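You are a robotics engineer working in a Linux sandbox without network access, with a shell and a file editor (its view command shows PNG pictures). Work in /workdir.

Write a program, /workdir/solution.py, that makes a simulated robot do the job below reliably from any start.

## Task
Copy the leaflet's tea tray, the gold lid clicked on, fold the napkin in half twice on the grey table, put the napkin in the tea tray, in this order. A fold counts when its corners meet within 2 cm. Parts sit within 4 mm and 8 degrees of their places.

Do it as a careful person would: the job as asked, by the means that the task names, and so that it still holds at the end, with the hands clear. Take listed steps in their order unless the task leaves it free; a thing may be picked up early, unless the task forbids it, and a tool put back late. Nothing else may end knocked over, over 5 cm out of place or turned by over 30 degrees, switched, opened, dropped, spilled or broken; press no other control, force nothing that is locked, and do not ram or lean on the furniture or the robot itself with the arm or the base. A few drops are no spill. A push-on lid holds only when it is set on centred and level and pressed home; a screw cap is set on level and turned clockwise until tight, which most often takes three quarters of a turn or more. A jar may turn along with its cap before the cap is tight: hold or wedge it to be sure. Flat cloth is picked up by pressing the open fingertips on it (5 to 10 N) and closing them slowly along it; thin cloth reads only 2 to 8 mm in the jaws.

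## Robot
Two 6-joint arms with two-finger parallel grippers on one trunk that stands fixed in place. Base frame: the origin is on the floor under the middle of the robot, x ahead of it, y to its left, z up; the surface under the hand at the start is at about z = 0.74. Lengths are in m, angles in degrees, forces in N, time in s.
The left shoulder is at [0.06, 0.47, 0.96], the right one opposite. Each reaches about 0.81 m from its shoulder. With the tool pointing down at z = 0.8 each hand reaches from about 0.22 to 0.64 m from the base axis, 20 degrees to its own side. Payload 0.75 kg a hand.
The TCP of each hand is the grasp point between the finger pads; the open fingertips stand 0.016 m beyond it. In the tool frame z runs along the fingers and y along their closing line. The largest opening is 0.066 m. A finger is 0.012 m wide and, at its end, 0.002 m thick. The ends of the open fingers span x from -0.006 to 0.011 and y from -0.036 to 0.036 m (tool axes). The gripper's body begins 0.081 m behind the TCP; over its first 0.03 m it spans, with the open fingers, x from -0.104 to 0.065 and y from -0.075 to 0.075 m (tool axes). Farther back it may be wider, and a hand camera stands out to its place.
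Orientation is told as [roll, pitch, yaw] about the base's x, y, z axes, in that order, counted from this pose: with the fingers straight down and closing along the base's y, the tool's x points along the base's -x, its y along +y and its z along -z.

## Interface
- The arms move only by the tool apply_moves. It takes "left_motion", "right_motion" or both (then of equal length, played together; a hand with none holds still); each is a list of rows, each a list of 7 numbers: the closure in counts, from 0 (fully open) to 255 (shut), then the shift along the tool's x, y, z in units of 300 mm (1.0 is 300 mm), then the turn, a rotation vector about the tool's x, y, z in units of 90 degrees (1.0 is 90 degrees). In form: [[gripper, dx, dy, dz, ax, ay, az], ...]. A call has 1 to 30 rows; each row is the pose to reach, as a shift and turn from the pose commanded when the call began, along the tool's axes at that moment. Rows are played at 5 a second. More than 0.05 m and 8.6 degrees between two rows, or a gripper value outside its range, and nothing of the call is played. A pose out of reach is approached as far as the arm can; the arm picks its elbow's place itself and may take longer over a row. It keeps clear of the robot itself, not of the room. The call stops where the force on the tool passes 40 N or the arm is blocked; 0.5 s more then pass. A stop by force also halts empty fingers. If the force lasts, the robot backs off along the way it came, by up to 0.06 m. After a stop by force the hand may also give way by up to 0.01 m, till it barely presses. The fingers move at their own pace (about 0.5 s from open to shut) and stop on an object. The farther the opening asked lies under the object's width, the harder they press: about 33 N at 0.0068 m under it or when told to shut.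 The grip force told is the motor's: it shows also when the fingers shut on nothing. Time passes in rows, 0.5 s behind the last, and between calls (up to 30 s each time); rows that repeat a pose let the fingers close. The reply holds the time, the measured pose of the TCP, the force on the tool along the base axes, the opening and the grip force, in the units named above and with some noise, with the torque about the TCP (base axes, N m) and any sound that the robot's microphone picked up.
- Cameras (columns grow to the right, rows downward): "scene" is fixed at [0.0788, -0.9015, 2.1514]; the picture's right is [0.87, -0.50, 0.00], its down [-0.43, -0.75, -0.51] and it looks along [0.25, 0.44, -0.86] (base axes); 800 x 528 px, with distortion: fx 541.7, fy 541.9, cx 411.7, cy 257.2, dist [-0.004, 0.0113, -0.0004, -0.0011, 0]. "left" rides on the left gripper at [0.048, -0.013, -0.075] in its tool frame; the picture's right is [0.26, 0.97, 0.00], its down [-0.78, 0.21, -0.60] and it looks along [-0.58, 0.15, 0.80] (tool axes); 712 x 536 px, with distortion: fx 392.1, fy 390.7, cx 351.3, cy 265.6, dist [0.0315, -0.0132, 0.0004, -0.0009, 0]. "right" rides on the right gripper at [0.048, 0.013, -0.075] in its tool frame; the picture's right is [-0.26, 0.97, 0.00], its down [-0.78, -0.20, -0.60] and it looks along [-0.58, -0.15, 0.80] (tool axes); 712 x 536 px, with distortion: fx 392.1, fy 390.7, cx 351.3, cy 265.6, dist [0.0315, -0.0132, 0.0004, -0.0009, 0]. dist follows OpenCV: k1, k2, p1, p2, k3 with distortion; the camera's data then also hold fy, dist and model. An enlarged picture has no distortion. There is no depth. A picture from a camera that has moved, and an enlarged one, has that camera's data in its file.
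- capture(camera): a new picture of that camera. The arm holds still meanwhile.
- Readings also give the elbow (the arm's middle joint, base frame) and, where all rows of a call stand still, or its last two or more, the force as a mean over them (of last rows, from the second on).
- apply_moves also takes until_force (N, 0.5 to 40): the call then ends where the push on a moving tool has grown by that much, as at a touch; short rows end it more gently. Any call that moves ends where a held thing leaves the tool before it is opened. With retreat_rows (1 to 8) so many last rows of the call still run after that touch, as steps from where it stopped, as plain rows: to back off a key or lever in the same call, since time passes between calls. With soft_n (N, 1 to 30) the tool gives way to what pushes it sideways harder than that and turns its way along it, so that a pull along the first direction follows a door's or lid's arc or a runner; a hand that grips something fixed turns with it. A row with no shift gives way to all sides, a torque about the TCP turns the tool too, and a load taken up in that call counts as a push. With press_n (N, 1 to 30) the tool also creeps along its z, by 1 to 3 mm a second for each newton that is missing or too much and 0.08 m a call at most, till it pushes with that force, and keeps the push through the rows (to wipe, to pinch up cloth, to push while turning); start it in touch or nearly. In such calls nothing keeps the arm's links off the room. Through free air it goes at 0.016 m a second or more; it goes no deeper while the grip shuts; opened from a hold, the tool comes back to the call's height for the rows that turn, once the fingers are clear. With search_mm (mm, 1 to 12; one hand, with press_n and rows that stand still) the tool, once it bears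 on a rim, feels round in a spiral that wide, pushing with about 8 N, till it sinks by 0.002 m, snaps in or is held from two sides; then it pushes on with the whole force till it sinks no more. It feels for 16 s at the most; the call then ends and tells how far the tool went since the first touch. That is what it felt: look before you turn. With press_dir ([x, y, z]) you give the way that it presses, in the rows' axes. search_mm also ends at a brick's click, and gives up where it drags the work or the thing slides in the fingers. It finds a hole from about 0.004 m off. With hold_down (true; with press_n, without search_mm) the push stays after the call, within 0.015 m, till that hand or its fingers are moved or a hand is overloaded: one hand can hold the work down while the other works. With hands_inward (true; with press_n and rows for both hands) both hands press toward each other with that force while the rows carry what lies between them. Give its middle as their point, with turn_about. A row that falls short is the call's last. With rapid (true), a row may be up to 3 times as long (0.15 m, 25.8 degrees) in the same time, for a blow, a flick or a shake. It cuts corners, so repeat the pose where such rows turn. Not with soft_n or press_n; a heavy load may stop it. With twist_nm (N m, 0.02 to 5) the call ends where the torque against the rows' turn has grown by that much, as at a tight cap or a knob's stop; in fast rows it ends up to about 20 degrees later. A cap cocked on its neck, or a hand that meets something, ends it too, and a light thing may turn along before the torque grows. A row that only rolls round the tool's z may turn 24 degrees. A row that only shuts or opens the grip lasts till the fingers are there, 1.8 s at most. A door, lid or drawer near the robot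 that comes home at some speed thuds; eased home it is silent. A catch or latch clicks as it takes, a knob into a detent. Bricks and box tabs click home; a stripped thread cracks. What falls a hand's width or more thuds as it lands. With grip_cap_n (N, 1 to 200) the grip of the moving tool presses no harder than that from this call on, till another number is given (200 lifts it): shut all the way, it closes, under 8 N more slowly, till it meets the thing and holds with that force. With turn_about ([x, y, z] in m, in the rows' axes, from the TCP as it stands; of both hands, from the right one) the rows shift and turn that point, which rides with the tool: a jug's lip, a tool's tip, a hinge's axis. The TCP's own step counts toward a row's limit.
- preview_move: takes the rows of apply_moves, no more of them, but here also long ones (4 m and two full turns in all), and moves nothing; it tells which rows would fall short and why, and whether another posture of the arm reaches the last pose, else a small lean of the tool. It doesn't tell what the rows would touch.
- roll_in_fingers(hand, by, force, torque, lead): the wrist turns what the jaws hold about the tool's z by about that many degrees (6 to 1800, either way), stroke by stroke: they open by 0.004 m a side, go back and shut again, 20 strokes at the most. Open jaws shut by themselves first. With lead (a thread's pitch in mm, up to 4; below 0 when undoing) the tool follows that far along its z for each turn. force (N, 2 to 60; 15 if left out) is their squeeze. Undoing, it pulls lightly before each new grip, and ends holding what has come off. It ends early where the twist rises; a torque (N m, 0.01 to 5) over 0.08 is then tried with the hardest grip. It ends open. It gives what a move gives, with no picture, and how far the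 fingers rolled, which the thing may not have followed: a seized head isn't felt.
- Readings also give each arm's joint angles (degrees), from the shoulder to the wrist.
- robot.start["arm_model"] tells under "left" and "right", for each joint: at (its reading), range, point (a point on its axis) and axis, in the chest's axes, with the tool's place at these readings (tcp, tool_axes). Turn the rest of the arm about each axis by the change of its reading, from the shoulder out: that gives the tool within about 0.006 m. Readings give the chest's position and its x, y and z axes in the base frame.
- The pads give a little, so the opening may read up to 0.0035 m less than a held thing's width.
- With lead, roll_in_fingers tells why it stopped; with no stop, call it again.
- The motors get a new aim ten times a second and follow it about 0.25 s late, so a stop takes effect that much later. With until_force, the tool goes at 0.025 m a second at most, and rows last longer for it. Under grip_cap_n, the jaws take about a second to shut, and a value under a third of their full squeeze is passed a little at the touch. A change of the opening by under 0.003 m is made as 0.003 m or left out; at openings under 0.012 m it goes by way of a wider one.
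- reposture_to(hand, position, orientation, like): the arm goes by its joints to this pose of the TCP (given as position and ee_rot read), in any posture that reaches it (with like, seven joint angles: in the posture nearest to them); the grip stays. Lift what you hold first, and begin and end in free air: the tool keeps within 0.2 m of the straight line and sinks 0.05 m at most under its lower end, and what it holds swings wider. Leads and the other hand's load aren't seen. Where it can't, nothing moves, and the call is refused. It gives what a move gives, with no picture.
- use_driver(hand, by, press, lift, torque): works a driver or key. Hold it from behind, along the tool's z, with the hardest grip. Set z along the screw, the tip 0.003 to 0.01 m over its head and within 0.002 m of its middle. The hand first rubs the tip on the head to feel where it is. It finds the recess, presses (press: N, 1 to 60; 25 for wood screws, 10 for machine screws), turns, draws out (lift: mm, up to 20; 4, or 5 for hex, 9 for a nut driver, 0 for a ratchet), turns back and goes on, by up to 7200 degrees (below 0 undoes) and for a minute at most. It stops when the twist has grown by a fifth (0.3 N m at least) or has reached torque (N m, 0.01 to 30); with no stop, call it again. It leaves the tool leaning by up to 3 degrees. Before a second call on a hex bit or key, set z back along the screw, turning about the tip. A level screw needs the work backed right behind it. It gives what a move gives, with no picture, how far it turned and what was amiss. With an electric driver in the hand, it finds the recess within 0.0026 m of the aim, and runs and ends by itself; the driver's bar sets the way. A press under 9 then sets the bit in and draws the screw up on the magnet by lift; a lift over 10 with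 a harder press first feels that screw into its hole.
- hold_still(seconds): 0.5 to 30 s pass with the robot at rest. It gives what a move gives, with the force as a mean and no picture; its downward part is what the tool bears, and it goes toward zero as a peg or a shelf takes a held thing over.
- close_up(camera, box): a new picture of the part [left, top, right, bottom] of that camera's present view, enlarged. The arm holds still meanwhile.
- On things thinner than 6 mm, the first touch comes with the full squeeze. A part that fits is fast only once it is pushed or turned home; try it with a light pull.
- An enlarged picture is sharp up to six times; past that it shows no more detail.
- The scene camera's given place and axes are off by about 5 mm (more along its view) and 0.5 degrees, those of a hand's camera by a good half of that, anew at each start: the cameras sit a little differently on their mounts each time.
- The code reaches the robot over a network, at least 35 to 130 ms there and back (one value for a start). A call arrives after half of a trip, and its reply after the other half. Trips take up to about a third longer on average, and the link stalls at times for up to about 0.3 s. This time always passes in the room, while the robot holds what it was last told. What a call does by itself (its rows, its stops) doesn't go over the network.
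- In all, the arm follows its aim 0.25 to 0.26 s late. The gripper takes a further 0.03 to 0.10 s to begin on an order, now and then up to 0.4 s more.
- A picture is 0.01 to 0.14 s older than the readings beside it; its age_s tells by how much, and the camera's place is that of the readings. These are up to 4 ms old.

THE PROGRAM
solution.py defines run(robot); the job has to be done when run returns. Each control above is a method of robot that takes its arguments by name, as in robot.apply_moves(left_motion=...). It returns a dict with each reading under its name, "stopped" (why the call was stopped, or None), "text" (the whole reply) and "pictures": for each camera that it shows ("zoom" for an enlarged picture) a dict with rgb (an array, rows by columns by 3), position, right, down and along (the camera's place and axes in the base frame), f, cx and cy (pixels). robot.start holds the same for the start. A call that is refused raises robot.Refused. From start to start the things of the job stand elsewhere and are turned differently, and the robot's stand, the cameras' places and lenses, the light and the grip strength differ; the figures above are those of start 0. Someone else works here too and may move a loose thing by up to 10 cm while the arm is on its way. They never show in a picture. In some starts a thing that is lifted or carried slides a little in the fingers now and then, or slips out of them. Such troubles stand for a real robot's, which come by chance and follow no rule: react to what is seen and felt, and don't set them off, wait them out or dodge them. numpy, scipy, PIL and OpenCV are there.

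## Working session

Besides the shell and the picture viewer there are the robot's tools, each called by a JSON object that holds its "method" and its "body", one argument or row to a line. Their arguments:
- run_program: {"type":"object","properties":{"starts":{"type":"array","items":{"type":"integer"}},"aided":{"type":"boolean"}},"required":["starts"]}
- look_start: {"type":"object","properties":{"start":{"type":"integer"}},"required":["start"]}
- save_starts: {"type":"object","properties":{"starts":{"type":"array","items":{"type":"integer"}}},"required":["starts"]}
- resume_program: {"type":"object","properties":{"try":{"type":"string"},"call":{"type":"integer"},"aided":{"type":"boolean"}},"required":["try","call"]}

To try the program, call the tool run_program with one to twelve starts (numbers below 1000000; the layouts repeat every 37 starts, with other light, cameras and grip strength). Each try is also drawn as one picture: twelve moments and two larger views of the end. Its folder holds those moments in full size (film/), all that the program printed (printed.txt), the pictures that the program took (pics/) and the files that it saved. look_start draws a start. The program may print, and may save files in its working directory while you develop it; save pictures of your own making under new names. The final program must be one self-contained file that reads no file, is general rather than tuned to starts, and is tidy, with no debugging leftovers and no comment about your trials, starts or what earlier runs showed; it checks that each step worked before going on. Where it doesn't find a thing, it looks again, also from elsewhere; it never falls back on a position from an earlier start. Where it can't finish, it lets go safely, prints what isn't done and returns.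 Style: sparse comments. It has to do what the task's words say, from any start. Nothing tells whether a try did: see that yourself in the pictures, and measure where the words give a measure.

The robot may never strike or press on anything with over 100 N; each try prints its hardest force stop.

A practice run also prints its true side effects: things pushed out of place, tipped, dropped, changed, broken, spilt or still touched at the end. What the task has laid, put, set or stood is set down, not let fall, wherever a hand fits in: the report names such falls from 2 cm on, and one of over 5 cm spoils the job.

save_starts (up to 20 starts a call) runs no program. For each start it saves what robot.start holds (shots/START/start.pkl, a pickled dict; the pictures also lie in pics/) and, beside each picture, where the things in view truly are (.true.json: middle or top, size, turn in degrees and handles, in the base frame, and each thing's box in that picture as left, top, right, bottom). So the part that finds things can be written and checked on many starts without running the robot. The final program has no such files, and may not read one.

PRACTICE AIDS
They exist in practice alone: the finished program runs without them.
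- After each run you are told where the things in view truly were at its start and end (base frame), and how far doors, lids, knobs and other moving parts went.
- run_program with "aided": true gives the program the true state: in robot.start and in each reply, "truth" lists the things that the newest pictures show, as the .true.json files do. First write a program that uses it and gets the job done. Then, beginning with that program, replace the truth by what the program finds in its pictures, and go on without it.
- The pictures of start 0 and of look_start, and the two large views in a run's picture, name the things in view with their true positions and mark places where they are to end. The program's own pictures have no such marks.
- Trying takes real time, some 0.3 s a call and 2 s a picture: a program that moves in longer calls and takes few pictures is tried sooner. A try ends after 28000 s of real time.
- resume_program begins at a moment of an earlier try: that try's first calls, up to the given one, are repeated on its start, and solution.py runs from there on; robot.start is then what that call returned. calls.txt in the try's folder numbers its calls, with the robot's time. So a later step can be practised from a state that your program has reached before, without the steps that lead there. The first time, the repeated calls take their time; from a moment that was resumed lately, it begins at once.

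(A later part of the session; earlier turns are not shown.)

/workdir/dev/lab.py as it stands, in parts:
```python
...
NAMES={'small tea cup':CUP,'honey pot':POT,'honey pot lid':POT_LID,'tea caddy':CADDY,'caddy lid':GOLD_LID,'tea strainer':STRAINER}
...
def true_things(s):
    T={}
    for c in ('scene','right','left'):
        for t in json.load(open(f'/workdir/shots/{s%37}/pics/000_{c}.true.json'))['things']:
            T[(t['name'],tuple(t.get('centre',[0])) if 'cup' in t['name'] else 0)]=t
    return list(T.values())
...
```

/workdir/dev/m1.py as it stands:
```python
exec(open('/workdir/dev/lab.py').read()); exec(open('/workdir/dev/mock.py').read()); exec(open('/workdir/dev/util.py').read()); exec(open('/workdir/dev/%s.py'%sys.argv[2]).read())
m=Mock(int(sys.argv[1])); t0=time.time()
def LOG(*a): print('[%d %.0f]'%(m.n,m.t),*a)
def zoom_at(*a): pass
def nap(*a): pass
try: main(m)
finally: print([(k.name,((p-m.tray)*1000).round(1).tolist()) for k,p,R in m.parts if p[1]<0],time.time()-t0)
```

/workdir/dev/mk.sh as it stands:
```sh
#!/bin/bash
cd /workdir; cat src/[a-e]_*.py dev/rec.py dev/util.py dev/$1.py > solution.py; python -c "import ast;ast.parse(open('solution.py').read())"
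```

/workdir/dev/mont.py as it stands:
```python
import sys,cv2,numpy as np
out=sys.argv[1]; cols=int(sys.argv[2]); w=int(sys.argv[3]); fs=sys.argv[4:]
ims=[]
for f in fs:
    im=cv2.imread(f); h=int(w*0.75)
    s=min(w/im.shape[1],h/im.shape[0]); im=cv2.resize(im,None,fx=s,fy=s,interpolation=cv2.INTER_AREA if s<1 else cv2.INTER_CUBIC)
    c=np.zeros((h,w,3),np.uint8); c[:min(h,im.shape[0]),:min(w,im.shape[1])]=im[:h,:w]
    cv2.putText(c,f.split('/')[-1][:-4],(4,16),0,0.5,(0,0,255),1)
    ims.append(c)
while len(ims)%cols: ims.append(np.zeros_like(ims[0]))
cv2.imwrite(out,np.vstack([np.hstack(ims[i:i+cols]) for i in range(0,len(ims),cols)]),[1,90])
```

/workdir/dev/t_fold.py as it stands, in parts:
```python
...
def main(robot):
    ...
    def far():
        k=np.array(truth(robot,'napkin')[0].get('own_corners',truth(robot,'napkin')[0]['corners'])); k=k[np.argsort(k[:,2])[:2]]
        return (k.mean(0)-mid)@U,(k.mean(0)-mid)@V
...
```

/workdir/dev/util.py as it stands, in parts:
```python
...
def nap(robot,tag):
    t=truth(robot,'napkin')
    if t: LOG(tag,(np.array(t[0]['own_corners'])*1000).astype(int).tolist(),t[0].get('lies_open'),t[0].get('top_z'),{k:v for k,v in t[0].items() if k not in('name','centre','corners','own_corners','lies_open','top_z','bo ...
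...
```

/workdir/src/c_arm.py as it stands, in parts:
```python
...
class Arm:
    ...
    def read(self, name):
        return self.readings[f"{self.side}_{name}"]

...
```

```bash
cd /workdir && sed -i "s/k=k\[np.argsort(k\[:,2\])\[:2\]\]/k=k[2:] if 'own_corners' in truth(robot,'napkin')[0] else k[np.argsort(k[:,0])[2:]]/" dev/t_fold.py && cat > dev/e10.py <<'EOF'
exec(open('/workdir/dev/lab.py').read())
for n in range(37):
    T=true_things(n); nap=[t for t in T if t['name']=='napkin'][0]; c=np.array(nap['corners']); tb=[t for t in T if t['name']=='grey table'][0]['top']
    ly=c[:,1].max(); P=[(t['name'],np.array(t['centre'])) for t in T if t['name'] in NAMES]
    tall=min([p[1]-ly for k,p in P if p[0]<.62 and p[2]>.76]+[1]); low=min([p[1]-ly for k,p in P if p[0]<.62]+[1])
    oc=np.array(nap['own_corners']); u=oc[2]+oc[3]-oc[0]-oc[1]
    print(n,'tall %.2f any %.2f'%(tall,low),'nap',np.round(c.mean(0)[:2],2),'rot %.0f'%np.degrees(np.arctan2(u[1],u[0])),'edge %.3f'%(tb[0]-.34),'near %.3f'%c[:,0].min(),'tray left %.3f'%(tb[1]-.345+.15),'gap %.3f'%(c[:,1].min()-(tb[1]-.345+.15)))
EOF
python dev/e10.py
```

```text
0 tall 0.06 any 0.06 nap [ 0.49 -0.12] rot 9 edge 0.245 near 0.287 tray left -0.335 gap 0.022
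1 tall 0.09 any 0.09 nap [0.44 0.02] rot -2 edge 0.195 near 0.265 tray left -0.185 gap 0.029
2 tall 0.14 any 0.09 nap [0.53 0.08] rot -1 edge 0.295 near 0.354 tray left -0.135 gap 0.044
3 tall 0.08 any 0.08 nap [ 0.46 -0.02] rot 11 edge 0.245 near 0.261 tray left -0.235 gap 0.017
4 tall 0.08 any 0.07 nap [0.49 0.02] rot 7 edge 0.245 near 0.293 tray left -0.185 gap 0.020
5 tall 0.07 any 0.07 nap [ 0.47 -0.  ] rot 1 edge 0.245 near 0.296 tray left -0.235 gap 0.057
6 tall 0.23 any 0.08 nap [ 0.44 -0.04] rot 2 edge 0.245 near 0.256 tray left -0.235 gap 0.023
7 tall 0.05 any 0.05 nap [0.44 0.  ] rot 2 edge 0.245 near 0.258 tray left -0.235 gap 0.060
8 tall 0.07 any 0.07 nap [ 0.43 -0.03] rot 3 edge 0.245 near 0.251 tray left -0.235 gap 0.028
9 tall 0.16 any 0.07 nap [0.45 0.07] rot 4 edge 0.245 near 0.260 tray left -0.135 gap 0.026
10 tall 0.05 any 0.05 nap [ 0.47 -0.01] rot 5 edge 0.245 near 0.280 tray left -0.235 gap 0.041
11 tall 0.12 any 0.12 nap [ 0.39 -0.08] rot 0 edge 0.195 near 0.215 tray left -0.285 gap 0.031
12 tall 0.22 any 0.13 nap [0.45 0.09] rot -1 edge 0.245 near 0.283 tray left -0.135 gap 0.051
13 tall 0.10 any 0.10 nap [ 0.47 -0.01] rot -1 edge 0.245 near 0.293 tray left -0.235 gap 0.056
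14 tall 0.04 any 0.04 nap [ 0.46 -0.11] rot 6 edge 0.245 near 0.273 tray left -0.335 gap 0.039
15 tall 0.08 any 0.08 nap [ 0.46 -0.12] rot 1 edge 0.245 near 0.282 tray left -0.335 gap 0.043
16 tall 0.08 any 0.05 nap [ 0.49 -0.12] rot -6 edge 0.245 near 0.312 tray left -0.335 gap 0.029
17 tall 0.13 any 0.02 nap [ 0.46 -0.06] rot 15 edge 0.245 near 0.246 tray left -0.285 gap 0.017
18 tall 0.05 any 0.05 nap [ 0.47 -0.01] rot 13 edge 0.245 near 0.261 tray left -0.235 gap 0.020
19 tall 0.09 any 0.09 nap [ 0.5  -0.01] rot 12 edge 0.245 near 0.296 tray left -0.235 gap 0.020
20 tall 0.10 any 0.10 nap [0.43 0.09] rot 2 edge 0.245 near 0.246 tray left -0.135 gap 0.046
21 tall 0.07 any 0.07 nap [0.45 0.04] rot 8 edge 0.245 near 0.249 tray left -0.185 gap 0.028
22 tall 0.06 any 0.06 nap [ 0.46 -0.01] rot 3 edge 0.245 near 0.279 tray left -0.235 gap 0.041
23 tall 0.20 any 0.11 nap [ 0.45 -0.01] rot 4 edge 0.245 near 0.268 tray left -0.235 gap 0.045
24 tall 0.07 any 0.07 nap [0.45 0.1 ] rot 4 edge 0.245 near 0.266 tray left -0.135 gap 0.050
25 tall 0.18 any 0.10 nap [0.48 0.04] rot -4 edge 0.245 near 0.302 tray left -0.185 gap 0.043
26 tall 0.05 any 0.05 nap [ 0.49 -0.12] rot 7 edge 0.245 near 0.299 tray left -0.335 gap 0.028
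27 tall 0.06 any 0.06 nap [ 0.47 -0.06] rot -7 edge 0.245 near 0.282 tray left -0.285 gap 0.030
28 tall 0.09 any 0.07 nap [ 0.47 -0.06] rot 7 edge 0.195 near 0.272 tray left -0.285 gap 0.034
29 tall 0.06 any 0.06 nap [0.48 0.02] rot -0 edge 0.245 near 0.303 tray left -0.235 gap 0.083
30 tall 0.07 any 0.07 nap [0.45 0.  ] rot 5 edge 0.245 near 0.262 tray left -0.235 gap 0.049
31 tall 0.11 any 0.05 nap [ 0.45 -0.07] rot -5 edge 0.245 near 0.271 tray left -0.285 gap 0.032
32 tall 0.03 any 0.03 nap [0.4  0.03] rot 11 edge 0.195 near 0.197 tray left -0.185 gap 0.019
33 tall 0.07 any 0.04 nap [ 0.48 -0.09] rot -0 edge 0.245 near 0.305 tray left -0.335 gap 0.070
34 tall 0.05 any 0.05 nap [0.38 0.05] rot 2 edge 0.195 near 0.203 tray left -0.185 gap 0.057
35 tall 0.10 any 0.06 nap [ 0.48 -0.02] rot 7 edge 0.245 near 0.284 tray left -0.235 gap 0.027
36 tall 0.06 any 0.06 nap [ 0.42 -0.05] rot 1 edge 0.195 near 0.243 tray left -0.285 gap 0.062
```

```bash
cd /workdir && sed -i "s/^VARIANT=.*/VARIANT={6:('A',.05,0,-30,.015,.008),12:('A',.05,0,0,.015,.008),23:('B',.05,25,-20,.015,.008),25:('A',.066,0,-15,.02,.008)}/" dev/t_fold.py && python dev/m1.py 23 t_fold 2>&1 | tail -22; dev/mk.sh t_fold
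```

```text
[31 50] corner close [-2. -2.]
[32 53] over right tips [306.0, -156.0, 749.0] open 0.05 F [0, 0, 0] roll -0.0
[34 55] corner close [-4.  0.]
[35 58] over left tips [278.0, 120.0, 749.0] open 0.05 F [0, 0, 0] roll -0.0
[36 68] 
[36 68] pinched right tips [304.0, -130.0, 749.0] open 0.0 F [0, 0, 0] roll 0.4
[37 68] pinched left tips [278.0, 93.0, 748.0] open 0.0 F [0, 0, 0] roll -0.5
[39 73] lifted right tips [303.0, -134.0, 769.0] open 0.0 F [0, 0, 0] roll -0.7
[39 74] lifted left tips [278.0, 93.0, 771.0] open 0.0 F [0, 0, 0] roll 0.5
[40 82] apex right tips [332.0, -130.0, 949.0] open 0.0 F [0, 0, 0] roll -0.0
[41 82] apex left tips [308.0, 97.0, 949.0] open 0.0 F [0, 0, 0] roll 0.0
[42 82] far 0.3323335086383699 0.0016385446175906405
[43 92] half right tips [476.0, -154.0, 860.0] open 0.0 F [0, 0, 0] roll -0.0
[44 92] half left tips [473.0, 138.0, 860.0] open 0.0 F [0, 0, 0] roll -0.0
[45 92] far 0.3323335086383699 0.0016385446175906405
[46 104] laid right tips [502.0, -179.0, 755.0] open 0.0 F [0, 0, 0] roll -0.0
[47 104] laid left tips [503.0, 172.0, 755.0] open 0.0 F [0, 0, 0] roll 0.0
[52 110] opened right tips [502.0, -179.0, 755.0] open 0.04 F [0, 0, 0] roll -0.0
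[53 110] opened left tips [503.0, 172.0, 755.0] open 0.04 F [0, 0, 0] roll 0.0
[56 125] free right tips [549.0, -157.0, 870.0] open 0.066 F [0, 0, 0] roll -0.0
[57 125] free left tips [546.0, 152.0, 870.0] open 0.066 F [0, 0, 0] roll -0.0
[] 13.83495807647705
```

{"method": "run_program", "body": {
  "starts": [6,12,23,25],
  "aided": true
}}

```text
start 6: the program ran to its end; ended at 99 s after 72 calls; force stops 0; side effects: none; picture: runs/013_start6/film.png
truly, at the start (base frame, m): small tea cup middle [0.439, 0.49, 0.767], turned 136.0 degrees; small tea cup middle [0.44, 0.367, 0.767], turned 85.0 degrees; honey pot middle [0.538, 0.397, 0.777], turned -128.0 degrees; honey pot lid middle [0.505, 0.241, 0.754], turned -75.0 degrees; tea caddy middle [0.678, 0.195, 0.773], turned -123.0 degrees; tea strainer middle [0.661, 0.328, 0.754], turned 150.0 degrees; caddy lid middle [0.342, 0.22, 0.748], turned -1.0 degrees; napkin middle [0.44, -0.038, 0.74], its own corners [[0.256, 0.131, 0.741], [0.274, -0.212, 0.741], [0.615, -0.201, 0.741], [0.597, 0.142, 0.741]], 100% lying open; grey table top [0.585, -0.04, 0.74], turned -90.0 degrees; tea tray top [0.396, -0.385, 0.746], turned -90.0 degrees; tea tray middle [0.44, -0.385, 0.749], turned -90.0 degrees
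truly, at the end (base frame, m): small tea cup middle [0.439, 0.49, 0.767], turned 136.0 degrees; small tea cup middle [0.44, 0.367, 0.767], turned 85.0 degrees; honey pot middle [0.538, 0.397, 0.777], turned -128.0 degrees; honey pot lid middle [0.505, 0.241, 0.754], turned -75.0 degrees; tea caddy middle [0.678, 0.195, 0.773], turned -123.0 degrees; tea strainer middle [0.661, 0.328, 0.754], turned 150.0 degrees; caddy lid middle [0.342, 0.22, 0.748], turned -1.0 degrees; napkin middle [0.41, -0.045, 0.742], its own corners [[0.412, 0.126, 0.742], [0.425, -0.213, 0.744], [0.51, -0.208, 0.741], [0.486, 0.135, 0.741]], 54% lying open; grey table top [0.585, -0.04, 0.74], turned -90.0 degrees; tea tray top [0.396, -0.385, 0.746], turned -90.0 degrees; tea tray middle [0.44, -0.385, 0.749], turned -90.0 degrees

start 12: the program ran to its end; ended at 114 s after 77 calls; force stops 0; side effects: none; picture: runs/013_start12/film.png
truly, at the start (base frame, m): small tea cup middle [0.302, 0.528, 0.767], turned -171.0 degrees; small tea cup middle [0.642, 0.343, 0.767], turned 64.0 degrees; honey pot middle [0.728, 0.306, 0.777], turned -121.0 degrees; honey pot lid middle [0.284, 0.393, 0.754], turned 155.0 degrees; tea caddy middle [0.428, 0.483, 0.773], turned 168.0 degrees; tea strainer middle [0.464, 0.576, 0.754], turned -94.0 degrees; caddy lid middle [0.5, 0.399, 0.748], turned -68.0 degrees; napkin middle [0.458, 0.088, 0.74], its own corners [[0.283, 0.267, 0.741], [0.283, -0.077, 0.741], [0.624, -0.084, 0.741], [0.625, 0.26, 0.741]], 100% lying open; grey table top [0.585, 0.06, 0.74], turned -90.0 degrees; tea tray top [0.396, -0.285, 0.746], turned -90.0 degrees; tea tray middle [0.44, -0.285, 0.749], turned -90.0 degrees
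truly, at the end (base frame, m): small tea cup middle [0.302, 0.528, 0.767], turned -171.0 degrees; small tea cup middle [0.642, 0.343, 0.767], turned 64.0 degrees; honey pot middle [0.728, 0.306, 0.777], turned -121.0 degrees; honey pot lid middle [0.284, 0.393, 0.754], turned 155.0 degrees; tea caddy middle [0.428, 0.483, 0.773], turned 168.0 degrees; tea strainer middle [0.464, 0.576, 0.754], turned -94.0 degrees; caddy lid middle [0.5, 0.399, 0.748], turned -68.0 degrees; napkin middle [0.431, 0.09, 0.742], its own corners [[0.453, 0.26, 0.742], [0.446, -0.078, 0.744], [0.512, -0.079, 0.741], [0.51, 0.264, 0.741]], 52% lying open; grey table top [0.585, 0.06, 0.74], turned -90.0 degrees; tea tray top [0.396, -0.285, 0.746], turned -90.0 degrees; tea tray middle [0.44, -0.285, 0.749], turned -90.0 degrees

start 23: the program ran to its end; ended at 106 s after 70 calls; force stops 0; side effects: none; picture: runs/013_start23/film.png
truly, at the start (base frame, m): small tea cup middle [0.355, 0.498, 0.767], turned 168.0 degrees; small tea cup middle [0.322, 0.388, 0.767], turned -18.0 degrees; honey pot middle [0.629, 0.349, 0.777], turned 114.0 degrees; honey pot lid middle [0.542, 0.418, 0.754], turned 65.0 degrees; tea caddy middle [0.454, 0.376, 0.773], turned 179.0 degrees; tea strainer middle [0.671, 0.21, 0.754], turned 6.0 degrees; caddy lid middle [0.473, 0.291, 0.748], turned 139.0 degrees; napkin middle [0.458, -0.01, 0.74], its own corners [[0.268, 0.152, 0.741], [0.298, -0.19, 0.741], [0.639, -0.166, 0.741], [0.608, 0.176, 0.741]], 100% lying open; grey table top [0.585, -0.04, 0.74], turned -90.0 degrees; tea tray top [0.396, -0.385, 0.746], turned -90.0 degrees; tea tray middle [0.44, -0.385, 0.749], turned -90.0 degrees
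truly, at the end (base frame, m): small tea cup middle [0.355, 0.498, 0.767], turned 168.0 degrees; small tea cup middle [0.322, 0.388, 0.767], turned -18.0 degrees; honey pot middle [0.629, 0.349, 0.777], turned 114.0 degrees; honey pot lid middle [0.542, 0.418, 0.754], turned 65.0 degrees; tea caddy middle [0.454, 0.376, 0.773], turned 179.0 degrees; tea strainer middle [0.671, 0.21, 0.754], turned 6.0 degrees; caddy lid middle [0.473, 0.291, 0.748], turned 139.0 degrees; napkin middle [0.46, -0.013, 0.744], its own corners [[0.456, 0.12, 0.752], [0.451, -0.135, 0.742], [0.539, -0.176, 0.741], [0.507, 0.166, 0.741]], 45% lying open; grey table top [0.585, -0.04, 0.74], turned -90.0 degrees; tea tray top [0.396, -0.385, 0.746], turned -90.0 degrees; tea tray middle [0.44, -0.385, 0.749], turned -90.0 degrees

start 25: the program ran to its end; ended at 116 s after 73 calls; force stops 0; side effects: none; picture: runs/013_start25/film.png
truly, at the start (base frame, m): small tea cup middle [0.75, 0.423, 0.767], turned 6.0 degrees; small tea cup middle [0.28, 0.491, 0.767], turned -76.0 degrees; honey pot middle [0.469, 0.502, 0.777], turned -83.0 degrees; honey pot lid middle [0.433, 0.327, 0.754], turned -111.0 degrees; tea caddy middle [0.527, 0.408, 0.773], turned 157.0 degrees; tea strainer middle [0.685, 0.221, 0.754], turned 158.0 degrees; caddy lid middle [0.281, 0.384, 0.748], turned 122.0 degrees; napkin middle [0.486, 0.039, 0.74], its own corners [[0.321, 0.227, 0.741], [0.302, -0.116, 0.741], [0.642, -0.142, 0.741], [0.662, 0.201, 0.741]], 100% lying open; grey table top [0.585, 0.01, 0.74], turned -90.0 degrees; tea tray top [0.396, -0.335, 0.746], turned -90.0 degrees; tea tray middle [0.44, -0.335, 0.749], turned -90.0 degrees
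truly, at the end (base frame, m): small tea cup middle [0.75, 0.423, 0.767], turned 6.0 degrees; small tea cup middle [0.28, 0.491, 0.767], turned -76.0 degrees; honey pot middle [0.469, 0.502, 0.777], turned -83.0 degrees; honey pot lid middle [0.433, 0.327, 0.754], turned -111.0 degrees; tea caddy middle [0.527, 0.408, 0.773], turned 157.0 degrees; tea strainer middle [0.685, 0.221, 0.754], turned 158.0 degrees; caddy lid middle [0.281, 0.384, 0.748], turned 122.0 degrees; napkin middle [0.421, 0.029, 0.742], its own corners [[0.455, 0.2, 0.741], [0.414, -0.13, 0.743], [0.499, -0.146, 0.741], [0.519, 0.198, 0.741]], 53% lying open; grey table top [0.585, 0.01, 0.74], turned -90.0 degrees; tea tray top [0.396, -0.335, 0.746], turned -90.0 degrees; tea tray middle [0.44, -0.335, 0.749], turned -90.0 degrees
```

```bash
cd /workdir; for s in 6 12 23 25; do echo == $s; cat runs/013_start$s/log.txt | cut -c1-330; done
```

```text
== 6
[14 23] left sees tray 0.86 489
[24 38] corners [[288.0, -210.0], [624.0, -194.0], [606.0, 144.0], [268.0, 132.0]]
[24 38] truth [[256, 131, 741], [274, -212, 741], [615, -201, 741], [597, 142, 741]] 1.0 0.742 {}
[27 44] corner close [2. 0.]
[29 48] over right tips [323.0, -187.0, 750.0] open 0.05 F [-1.0, -1.8, -0.9] roll -0.1
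[31 51] corner close [2. 2.]
[32 54] over left tips [304.0, 116.0, 747.0] open 0.05 F [-0.6, 0.6, 2.3] roll 0.1
[33 59] time: 58.6
left_position: [0.3152, 0.115, 0.7582]
left_ee_rot: [-0.9, 1.5, -90.8]
left_wrist_force: [-3.8, 1.1, 8.9]
left_mean force: [-4.32, 2.42, 8.11]
left_ft_torque: [0.05, 0.03, 0.07]
left_opening: 0.002
left_finger_force: 16.5
left_joint angles: [54.4, 36.6, 0.0, 97.2, -0.3, 48.0, -36.3]
left_elbow: [0.192, 0.2862, 1.1649]
right_position: [0.3339, -0.188, 0.758]
right_ee_rot: [2.8, 0.8, 90.0]
right_wrist_force: [-4.6, -1.5, 9.3]
right_mean force: [-4.62, -1.8, 9.72]
right_ft_torque: [-0.03, -0.02, -0.05]
right_opening: 0.002
right_finger_force: 17.8
right_joint angles: [45.1, 31.3, 0.0, 
[33 59] pinched right tips [346.0, -179.0, 742.0] open 0.002 F [-4.6, -1.5, 9.3] roll -0.8
[34 59] pinched left tips [325.0, 114.0, 743.0] open 0.002 F [-3.8, 1.1, 8.9] roll 0.1
[35 59] pinched [[297, 130, 740], [316, -203, 741], [605, -200, 741], [586, 143, 741]] 0.91 0.758 {}
[37 62] lifted right tips [349.0, -187.0, 769.0] open 0.002 F [-1.1, 1.3, -0.8] roll -0.1
[38 62] lifted left tips [332.0, 116.0, 767.0] open 0.002 F [1.0, -1.1, -0.3] roll -0.2
[39 66] apex right tips [329.0, -187.0, 904.0] open 0.0019 F [-0.9, 0.8, -2.3] roll 14.6
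[40 66] apex left tips [312.0, 113.0, 906.0] open 0.002 F [-0.7, 0.2, -0.9] roll -14.7
[42 66] apex [[285, 130, 895], [301, -212, 895], [508, -207, 741], [491, 136, 741]] 0.66 0.919 {}
[42 66] far 0.16141460379371142 -0.00661299039626962
[43 69] half right tips [388.0, -190.0, 827.0] open 0.0019 F [-3.0, -1.6, 1.8] roll 28.5
[44 69] half left tips [371.0, 111.0, 826.0] open 0.002 F [-5.3, 3.5, 0.7] roll -28.5
[46 69] half [[342, 127, 817], [358, -215, 822], [510, -208, 741], [486, 135, 741]] 0.57 0.841 {}
[46 69] far 0.1598743892629507 -0.007549867762430142
[47 73] laid right tips [449.0, -189.0, 756.0] open 0.0019 F [-6.9, -2.2, 1.7] roll 28.7
[48 73] laid left tips [430.0, 112.0, 756.0] open 0.002 F [-7.8, 5.3, 1.0] roll -28.6
[50 73] laid [[402, 128, 747], [419, -214, 751], [511, -208, 741], [486, 135, 741]] 0.54 0.77 {}
[54 76] opened right tips [450.0, -192.0, 755.0] open 0.0399 F [-5.0, -2.4, 0.6] roll 28.6
[55 76] opened left tips [432.0, 114.0, 755.0] open 0.0401 F [-4.4, 4.0, 1.6] roll -28.5
[57 76] opened [[407, 124, 743], [424, -213, 744], [510, -208, 741], [486, 135, 741]] 0.54 0.765 {}
[59 82] free right tips [449.0, -191.0, 869.0] open 0.066 F [5.4, 3.5, -0.5] roll 0.1
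[60 82] free left tips [431.0, 113.0, 868.0] open 0.066 F [3.7, -3.2, -1.6] roll -0.1
[62 82] free [[412, 126, 742], [425, -213, 744], [510, -208, 741], [486, 135, 741]] 0.54 0.76 {}
[65 89] end [[412, 126, 742], [425, -213, 744], [510, -208, 741], [486, 135, 741]] 0.54 0.76 {}
== 12
[15 27] left sees tray 0.73 449
[25 42] corners [[288.0, -74.0], [626.0, -72.0], [620.0, 264.0], [282.0, 268.0]]
[25 42] truth [[283, 267, 741], [283, -77, 741], [624, -84, 741], [625, 260, 741]] 1.0 0.742 {}
[28 48] corner close [-2.  2.]
[29 51] over right tips [318.0, -53.0, 749.0] open 0.0499 F [-0.2, 0.1, 2.0] roll 0.0
[31 54] corner close [-2.  0.]
[33 58] over left tips [312.0, 247.0, 750.0] open 0.0499 F [-0.3, 1.1, -2.4] roll 0.0
[34 63] time: 62.9
left_position: [0.3418, 0.2301, 0.7582]
left_ee_rot: [1.6, -2.2, -86.9]
left_wrist_force: [-4.6, 0.4, 8.2]
left_mean force: [-4.13, 0.88, 7.67]
left_ft_torque: [0.07, 0.1, 0.07]
left_opening: 0.002
left_finger_force: 14.6
left_joint angles: [40.1, 26.4, 0.0, 118.2, 0.9, 32.8, -47.6]
left_elbow: [0.203, 0.35, 1.2019]
right_position: [0.3345, -0.0504, 0.7571]
right_ee_rot: [0.0, 1.5, 94.6]
right_wrist_force: [-4.5, -4.9, 8.4]
right_mean force: [-4.48, -3.97, 8.21]
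right_ft_torque: [0.01, 0.05, -0.06]
right_opening: 0.002
right_finger_force: 25.3
right_joint angles: [57.2, 46.1, 0.0, 7
[34 63] pinched right tips [334.0, -47.0, 741.0] open 0.002 F [-4.5, -4.9, 8.4] roll 0.2
[35 63] pinched left tips [338.0, 239.0, 742.0] open 0.002 F [-4.6, 0.4, 8.2] roll 1.1
[36 63] pinched [[329, 261, 741], [317, -69, 741], [612, -90, 741], [623, 254, 741]] 0.93 0.758 {}
[38 66] lifted right tips [345.0, -50.0, 764.0] open 0.002 F [-0.2, 0.5, -0.1] roll 0.4
[39 67] lifted left tips [341.0, 246.0, 770.0] open 0.002 F [1.5, -1.2, -0.7] roll -0.2
[40 70] apex right tips [323.0, -50.0, 905.0] open 0.002 F [0.5, 0.4, -2.2] roll -0.1
[41 70] apex left tips [317.0, 246.0, 903.0] open 0.002 F [-0.5, -1.0, -2.2] roll 0.2
[43 70] apex [[315, 268, 887], [315, -73, 887], [512, -79, 741], [513, 265, 741]] 0.62 0.919 {}
[43 70] far 0.1715137884119753 -0.0043209870059746506
[44 74] half right tips [396.0, -55.0, 826.0] open 0.002 F [-3.6, -4.0, 1.0] roll -0.2
[45 74] half left tips [390.0, 242.0, 826.0] open 0.002 F [-3.6, 1.4, 0.4] roll 0.3
[47 74] half [[388, 263, 809], [388, -78, 809], [512, -79, 741], [511, 264, 741]] 0.56 0.84 {}
[47 74] far 0.17051527207201223 -0.004823943384622773
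[48 78] laid right tips [455.0, -56.0, 756.0] open 0.002 F [-6.0, -4.2, 1.0] roll -0.0
[49 78] laid left tips [452.0, 240.0, 756.0] open 0.002 F [-4.1, 1.6, 1.9] roll 0.6
[51 78] laid [[447, 262, 743], [443, -79, 742], [512, -79, 741], [510, 264, 741]] 0.52 0.771 {}
[55 82] opened right tips [457.0, -57.0, 756.0] open 0.04 F [-3.3, -4.2, 0.6] roll -0.1
[56 82] opened left tips [455.0, 241.0, 755.0] open 0.04 F [0.4, -0.5, 2.0] roll 0.7
[58 82] opened [[451, 260, 742], [446, -78, 744], [512, -79, 741], [510, 264, 741]] 0.52 0.758 {}
[60 87] free right tips [457.0, -58.0, 870.0] open 0.0661 F [6.6, 7.8, -0.3] roll -0.2
[61 87] free left tips [449.0, 242.0, 869.0] open 0.0661 F [4.1, -2.6, -1.7] roll 0.1
[63 87] free [[453, 260, 742], [446, -78, 744], [512, -79, 741], [510, 264, 741]] 0.52 0.758 {}
[66 94] end [[453, 260, 742], [446, -78, 744], [512, -79, 741], [510, 264, 741]] 0.52 0.758 {}
== 23
[14 25] left sees tray 0.67 483
[25 44] corners [[302.0, -190.0], [638.0, -160.0], [606.0, 174.0], [264.0, 154.0]]
[25 44] truth [[268, 152, 741], [298, -190, 741], [639, -166, 741], [608, 176, 741]] 1.0 0.742 {}
[28 50] corner close [0. 0.]
[29 52] over right tips [312.0, -154.0, 749.0] open 0.05 F [-1.0, -2.5, 0.9] roll 0.3
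[31 55] corner close [-2.  0.]
[32 58] over left tips [277.0, 121.0, 749.0] open 0.05 F [-0.3, 2.8, 1.8] roll -0.2
[33 63] time: 62.8
left_position: [0.2774, 0.0883, 0.7591]
left_ee_rot: [-3.8, -23.8, 8.1]
left_wrist_force: [-0.7, 4.5, 7.1]
left_mean force: [-0.87, 4.77, 8.19]
left_ft_torque: [0.05, 0.01, -0.06]
left_opening: 0.0017
left_finger_force: 29.9
left_joint angles: [70.3, 33.8, 0.0, 107.6, -39.8, 36.4, 109.6]
left_elbow: [0.1329, 0.266, 1.1762]
right_position: [0.3157, -0.1398, 0.7582]
right_ee_rot: [2.0, -24.2, -3.3]
right_wrist_force: [-0.9, -4.7, 8.0]
right_mean force: [-1.15, -4.6, 8.18]
right_ft_torque: [0.01, 0.04, 0.01]
right_opening: 0.0019
right_finger_force: 21.4
right_joint angles: [62.1, 30.4
[33 63] pinched right tips [317.0, -129.0, 745.0] open 0.0019 F [-0.9, -4.7, 8.0] roll 0.7
[34 63] pinched left tips [284.0, 94.0, 746.0] open 0.0017 F [-0.7, 4.5, 7.1] roll -0.8
[35 63] pinched [[274, 104, 740], [302, -144, 741], [634, -167, 741], [604, 176, 741]] 0.94 0.757 {}
[37 65] lifted right tips [306.0, -130.0, 758.0] open 0.0019 F [0.4, 1.3, 0.2] roll -0.5
[38 66] lifted left tips [275.0, 98.0, 753.0] open 0.0017 F [-0.2, 0.1, -1.0] roll 0.6
[39 71] apex right tips [335.0, -129.0, 948.0] open 0.0019 F [-2.5, -2.4, -1.2] roll 0.0
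[40 71] apex left tips [303.0, 98.0, 950.0] open 0.0017 F [-3.2, 4.0, -1.4] roll -0.1
[42 71] apex [[287, 99, 936], [314, -133, 934], [539, -176, 741], [508, 166, 741]] 0.65 0.964 {}
[42 71] far 0.22980207109420567 -0.004796708704691828
[43 75] half right tips [439.0, -127.0, 860.0] open 0.0019 F [-7.0, -4.4, 0.7] roll 0.0
[44 75] half left tips [408.0, 101.0, 860.0] open 0.0017 F [-6.4, 3.5, -0.2] roll -0.0
[46 75] half [[389, 104, 855], [415, -131, 854], [539, -176, 741], [507, 166, 741]] 0.46 0.876 {}
[46 75] far 0.22930342520310154 -0.004759935408887689
[47 80] laid right tips [479.0, -137.0, 758.0] open 0.0019 F [-3.9, 0.7, 2.2] roll 0.7
[48 80] laid left tips [471.0, 110.0, 764.0] open 0.0017 F [-4.7, -0.6, 2.6] roll -1.3
[50 80] laid [[452, 115, 758], [457, -145, 753], [539, -176, 741], [507, 166, 741]] 0.45 0.778 {}
[54 85] opened right tips [486.0, -151.0, 754.0] open 0.0397 F [-6.1, -4.1, 1.4] roll -0.2
[55 85] opened left tips [477.0, 123.0, 759.0] open 0.0395 F [-8.5, 6.1, 2.2] roll -0.5
[57 85] opened [[456, 115, 747], [451, -135, 742], [539, -176, 741], [507, 166, 741]] 0.45 0.776 {}
[59 91] free right tips [527.0, -120.0, 875.0] open 0.0657 F [5.3, 4.6, -0.4] roll 0.4
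[60 91] free left tips [496.0, 110.0, 869.0] open 0.0655 F [7.5, -5.5, -0.4] roll -0.1
[62 91] free [[456, 120, 752], [451, -135, 742], [539, -176, 741], [507, 166, 741]] 0.45 0.779 {}
[65 97] end [[456, 120, 752], [451, -135, 742], [539, -176, 741], [507, 166, 741]] 0.45 0.779 {}
== 25
[17 33] left sees tray 0.86 480
[28 52] corners [[304.0, -116.0], [640.0, -144.0], [666.0, 194.0], [326.0, 224.0]]
[28 52] truth [[321, 227, 741], [302, -116, 741], [642, -142, 741], [662, 201, 741]] 1.0 0.742 {}
[31 58] corner close [ 0. -2.]
[32 61] over right tips [346.0, -102.0, 748.0] open 0.066 F [-0.6, 0.6, 0.5] roll 0.1
[34 64] corner close [0. 0.]
[35 67] over left tips [365.0, 202.0, 748.0] open 0.066 F [0.1, -0.4, 1.4] roll -0.1
[36 72] time: 72.0
left_position: [0.3903, 0.1991, 0.7571]
left_ee_rot: [-1.3, 0.9, -94.8]
left_wrist_force: [-4.8, 2.0, 8.4]
left_mean force: [-4.87, 1.2, 8.2]
left_ft_torque: [0.03, -0.06, 0.02]
left_opening: 0.0096
left_finger_force: 33.2
left_joint angles: [39.4, 35.3, 0.0, 100.1, -0.1, 46.3, -55.3]
left_elbow: [0.2321, 0.3291, 1.1701]
right_position: [0.3686, -0.09, 0.7581]
right_ee_rot: [-0.6, -0.8, 86.2]
right_wrist_force: [-5.1, -3.0, 7.6]
right_mean force: [-4.84, -2.65, 8.58]
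right_ft_torque: [-0.01, -0.02, -0.03]
right_opening: 0.0022
right_finger_force: 11.6
right_joint angles: [50.9, 42.8
[36 72] pinched right tips [370.0, -99.0, 743.0] open 0.0022 F [-5.1, -3.0, 7.6] roll 0.3
[37 72] pinched left tips [392.0, 196.0, 741.0] open 0.0096 F [-4.8, 2.0, 8.4] roll -0.3
[38 72] pinched [[385, 220, 740], [352, -104, 741], [629, -141, 741], [652, 202, 741]] 0.86 0.764 {}
[40 75] lifted right tips [382.0, -107.0, 764.0] open 0.0022 F [0.8, 1.7, -0.6] roll 0.2
[41 76] lifted left tips [401.0, 200.0, 768.0] open 0.0022 F [1.3, 0.7, -0.2] roll -0.3
[42 79] apex right tips [311.0, -99.0, 888.0] open 0.0022 F [-0.1, 0.3, -2.8] roll 7.4
[43 79] apex left tips [329.0, 203.0, 888.0] open 0.0022 F [1.2, -0.2, -2.0] roll -7.4
[45 79] apex [[325, 218, 881], [299, -105, 873], [499, -145, 741], [522, 198, 741]] 0.64 0.908 {}
[45 79] far 0.12304971401222294 -0.009690727922727202
[46 83] half right tips [374.0, -114.0, 813.0] open 0.0022 F [-4.1, -4.0, 1.0] roll 14.6
[47 83] half left tips [392.0, 188.0, 814.0] open 0.0022 F [-4.3, 2.1, 0.9] roll -14.9
[49 83] half [[388, 203, 806], [359, -119, 801], [499, -145, 741], [519, 198, 741]] 0.56 0.832 {}
[49 83] far 0.1215552047934177 -0.009818955045050728
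[50 86] laid right tips [425.0, -118.0, 760.0] open 0.0022 F [-5.6, -4.4, 1.4] roll 14.5
[51 86] laid left tips [445.0, 185.0, 760.0] open 0.0022 F [-4.0, 2.9, 1.5] roll -15.0
[53 86] laid [[441, 201, 753], [409, -123, 749], [499, -146, 741], [519, 198, 741]] 0.53 0.779 {}
[57 96] opened right tips [425.0, -118.0, 760.0] open 0.0403 F [-0.6, -0.4, 0.1] roll 14.5
[58 96] opened left tips [445.0, 185.0, 760.0] open 0.0403 F [1.8, -0.3, 0.0] roll -15.0
[60 96] opened [[449, 199, 750], [411, -129, 743], [499, -146, 741], [519, 198, 741]] 0.53 0.769 {}
[62 100] free right tips [427.0, -119.0, 871.0] open 0.066 F [5.6, 4.5, 0.1] roll 0.0
[63 100] free left tips [446.0, 184.0, 870.0] open 0.066 F [4.8, -3.9, -0.5] roll 0.1
[65 100] free [[455, 200, 741], [414, -130, 743], [499, -146, 741], [519, 198, 741]] 0.53 0.76 {}
[68 108] end [[455, 200, 741], [414, -130, 743], [499, -146, 741], [519, 198, 741]] 0.53 0.76 {}
```

```bash
cd /workdir && for s in 6 12 23 25; do ls runs/013_start$s/pics | grep png | tail -22| tr '\n' ' '; echo; done
```

```text
039_left.png 043_right.png 044_left.png 050_right.png 051_left.png 052_zoom.png 054_right.png 055_left.png 056_zoom.png 059_right.png 060_left.png 061_zoom.png 066_right.png 067_left.png 068_zoom.png 072_right.png 073_left.png 074_zoom.png 078_zoom.png 081_left.png 085_right.png 087_right.png 
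045_right.png 046_left.png 052_right.png 053_left.png 054_zoom.png 056_right.png 057_left.png 058_zoom.png 061_right.png 062_left.png 063_zoom.png 068_right.png 069_left.png 070_zoom.png 074_right.png 075_left.png 076_zoom.png 080_zoom.png 083_left.png 087_right.png 090_left.png 094_right.png 
036_right.png 040_left.png 045_right.png 046_left.png 052_right.png 053_left.png 054_zoom.png 056_right.png 057_left.png 058_zoom.png 061_right.png 062_left.png 063_zoom.png 069_right.png 070_left.png 071_zoom.png 075_right.png 076_left.png 077_zoom.png 081_zoom.png 083_left.png 087_right.png 
040_right.png 044_left.png 049_right.png 050_left.png 056_right.png 057_left.png 058_zoom.png 060_right.png 061_left.png 062_zoom.png 065_right.png 066_left.png 067_zoom.png 073_right.png 074_left.png 075_zoom.png 079_right.png 080_left.png 081_zoom.png 085_zoom.png 088_left.png 091_right.png 
```

```bash
cd /workdir && P=runs/013_start12/pics && python dev/mont.py dev/n008.jpg 3 600 $P/045_right.png $P/052_right.png $P/054_zoom.png $P/056_right.png $P/061_right.png $P/062_left.png $P/068_right.png $P/074_right.png $P/080_zoom.png
```

```text
(no output)
```

View /workdir/dev/n008.jpg

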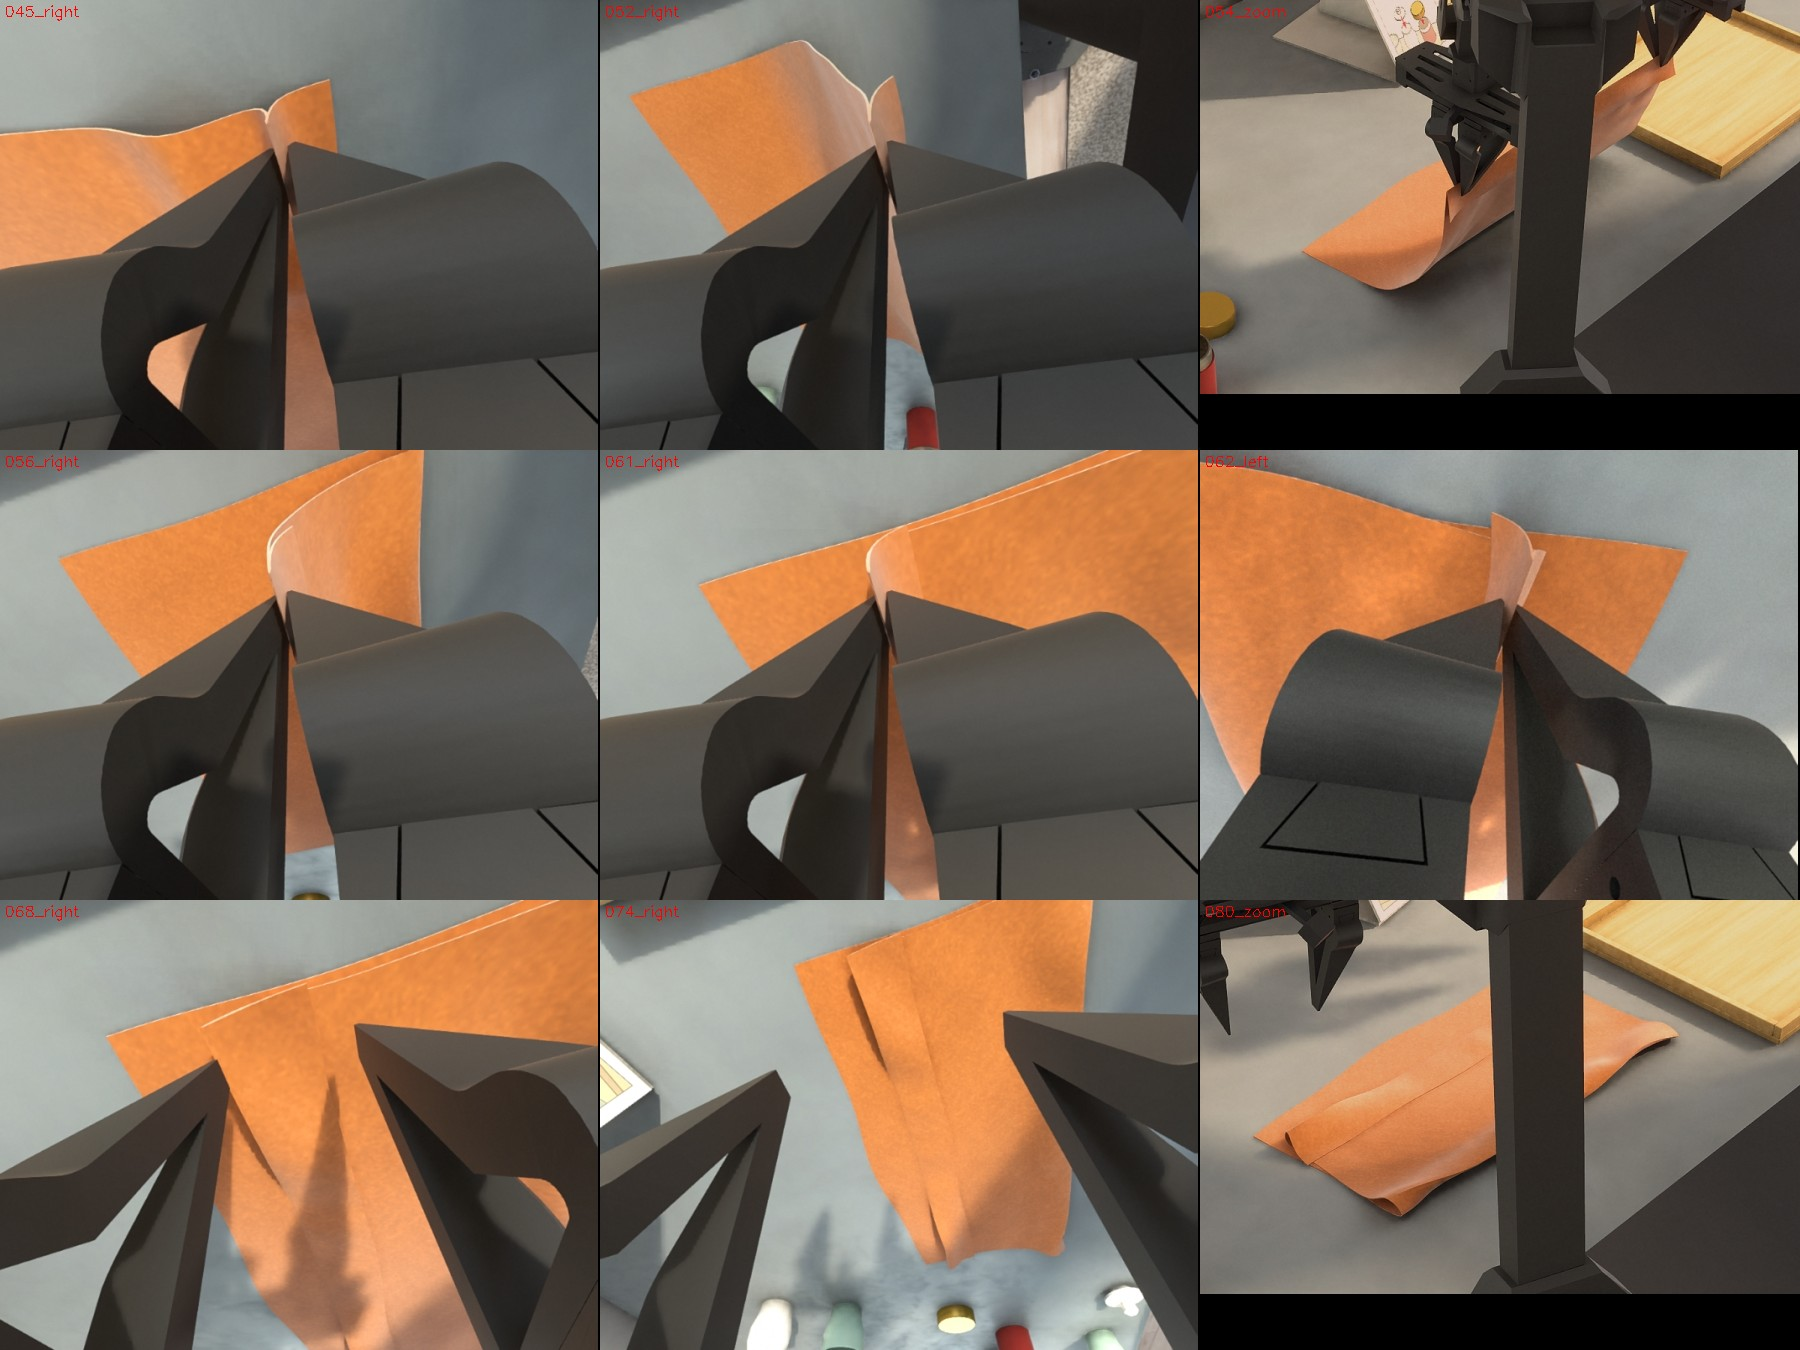

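```bash
cd /workdir && P=runs/013_start23/pics && python dev/mont.py dev/n009.jpg 3 600 $P/045_right.png $P/052_right.png $P/054_zoom.png $P/058_zoom.png $P/061_right.png $P/063_zoom.png $P/071_zoom.png $P/075_right.png $P/081_zoom.png
```

```text
(no output)
```

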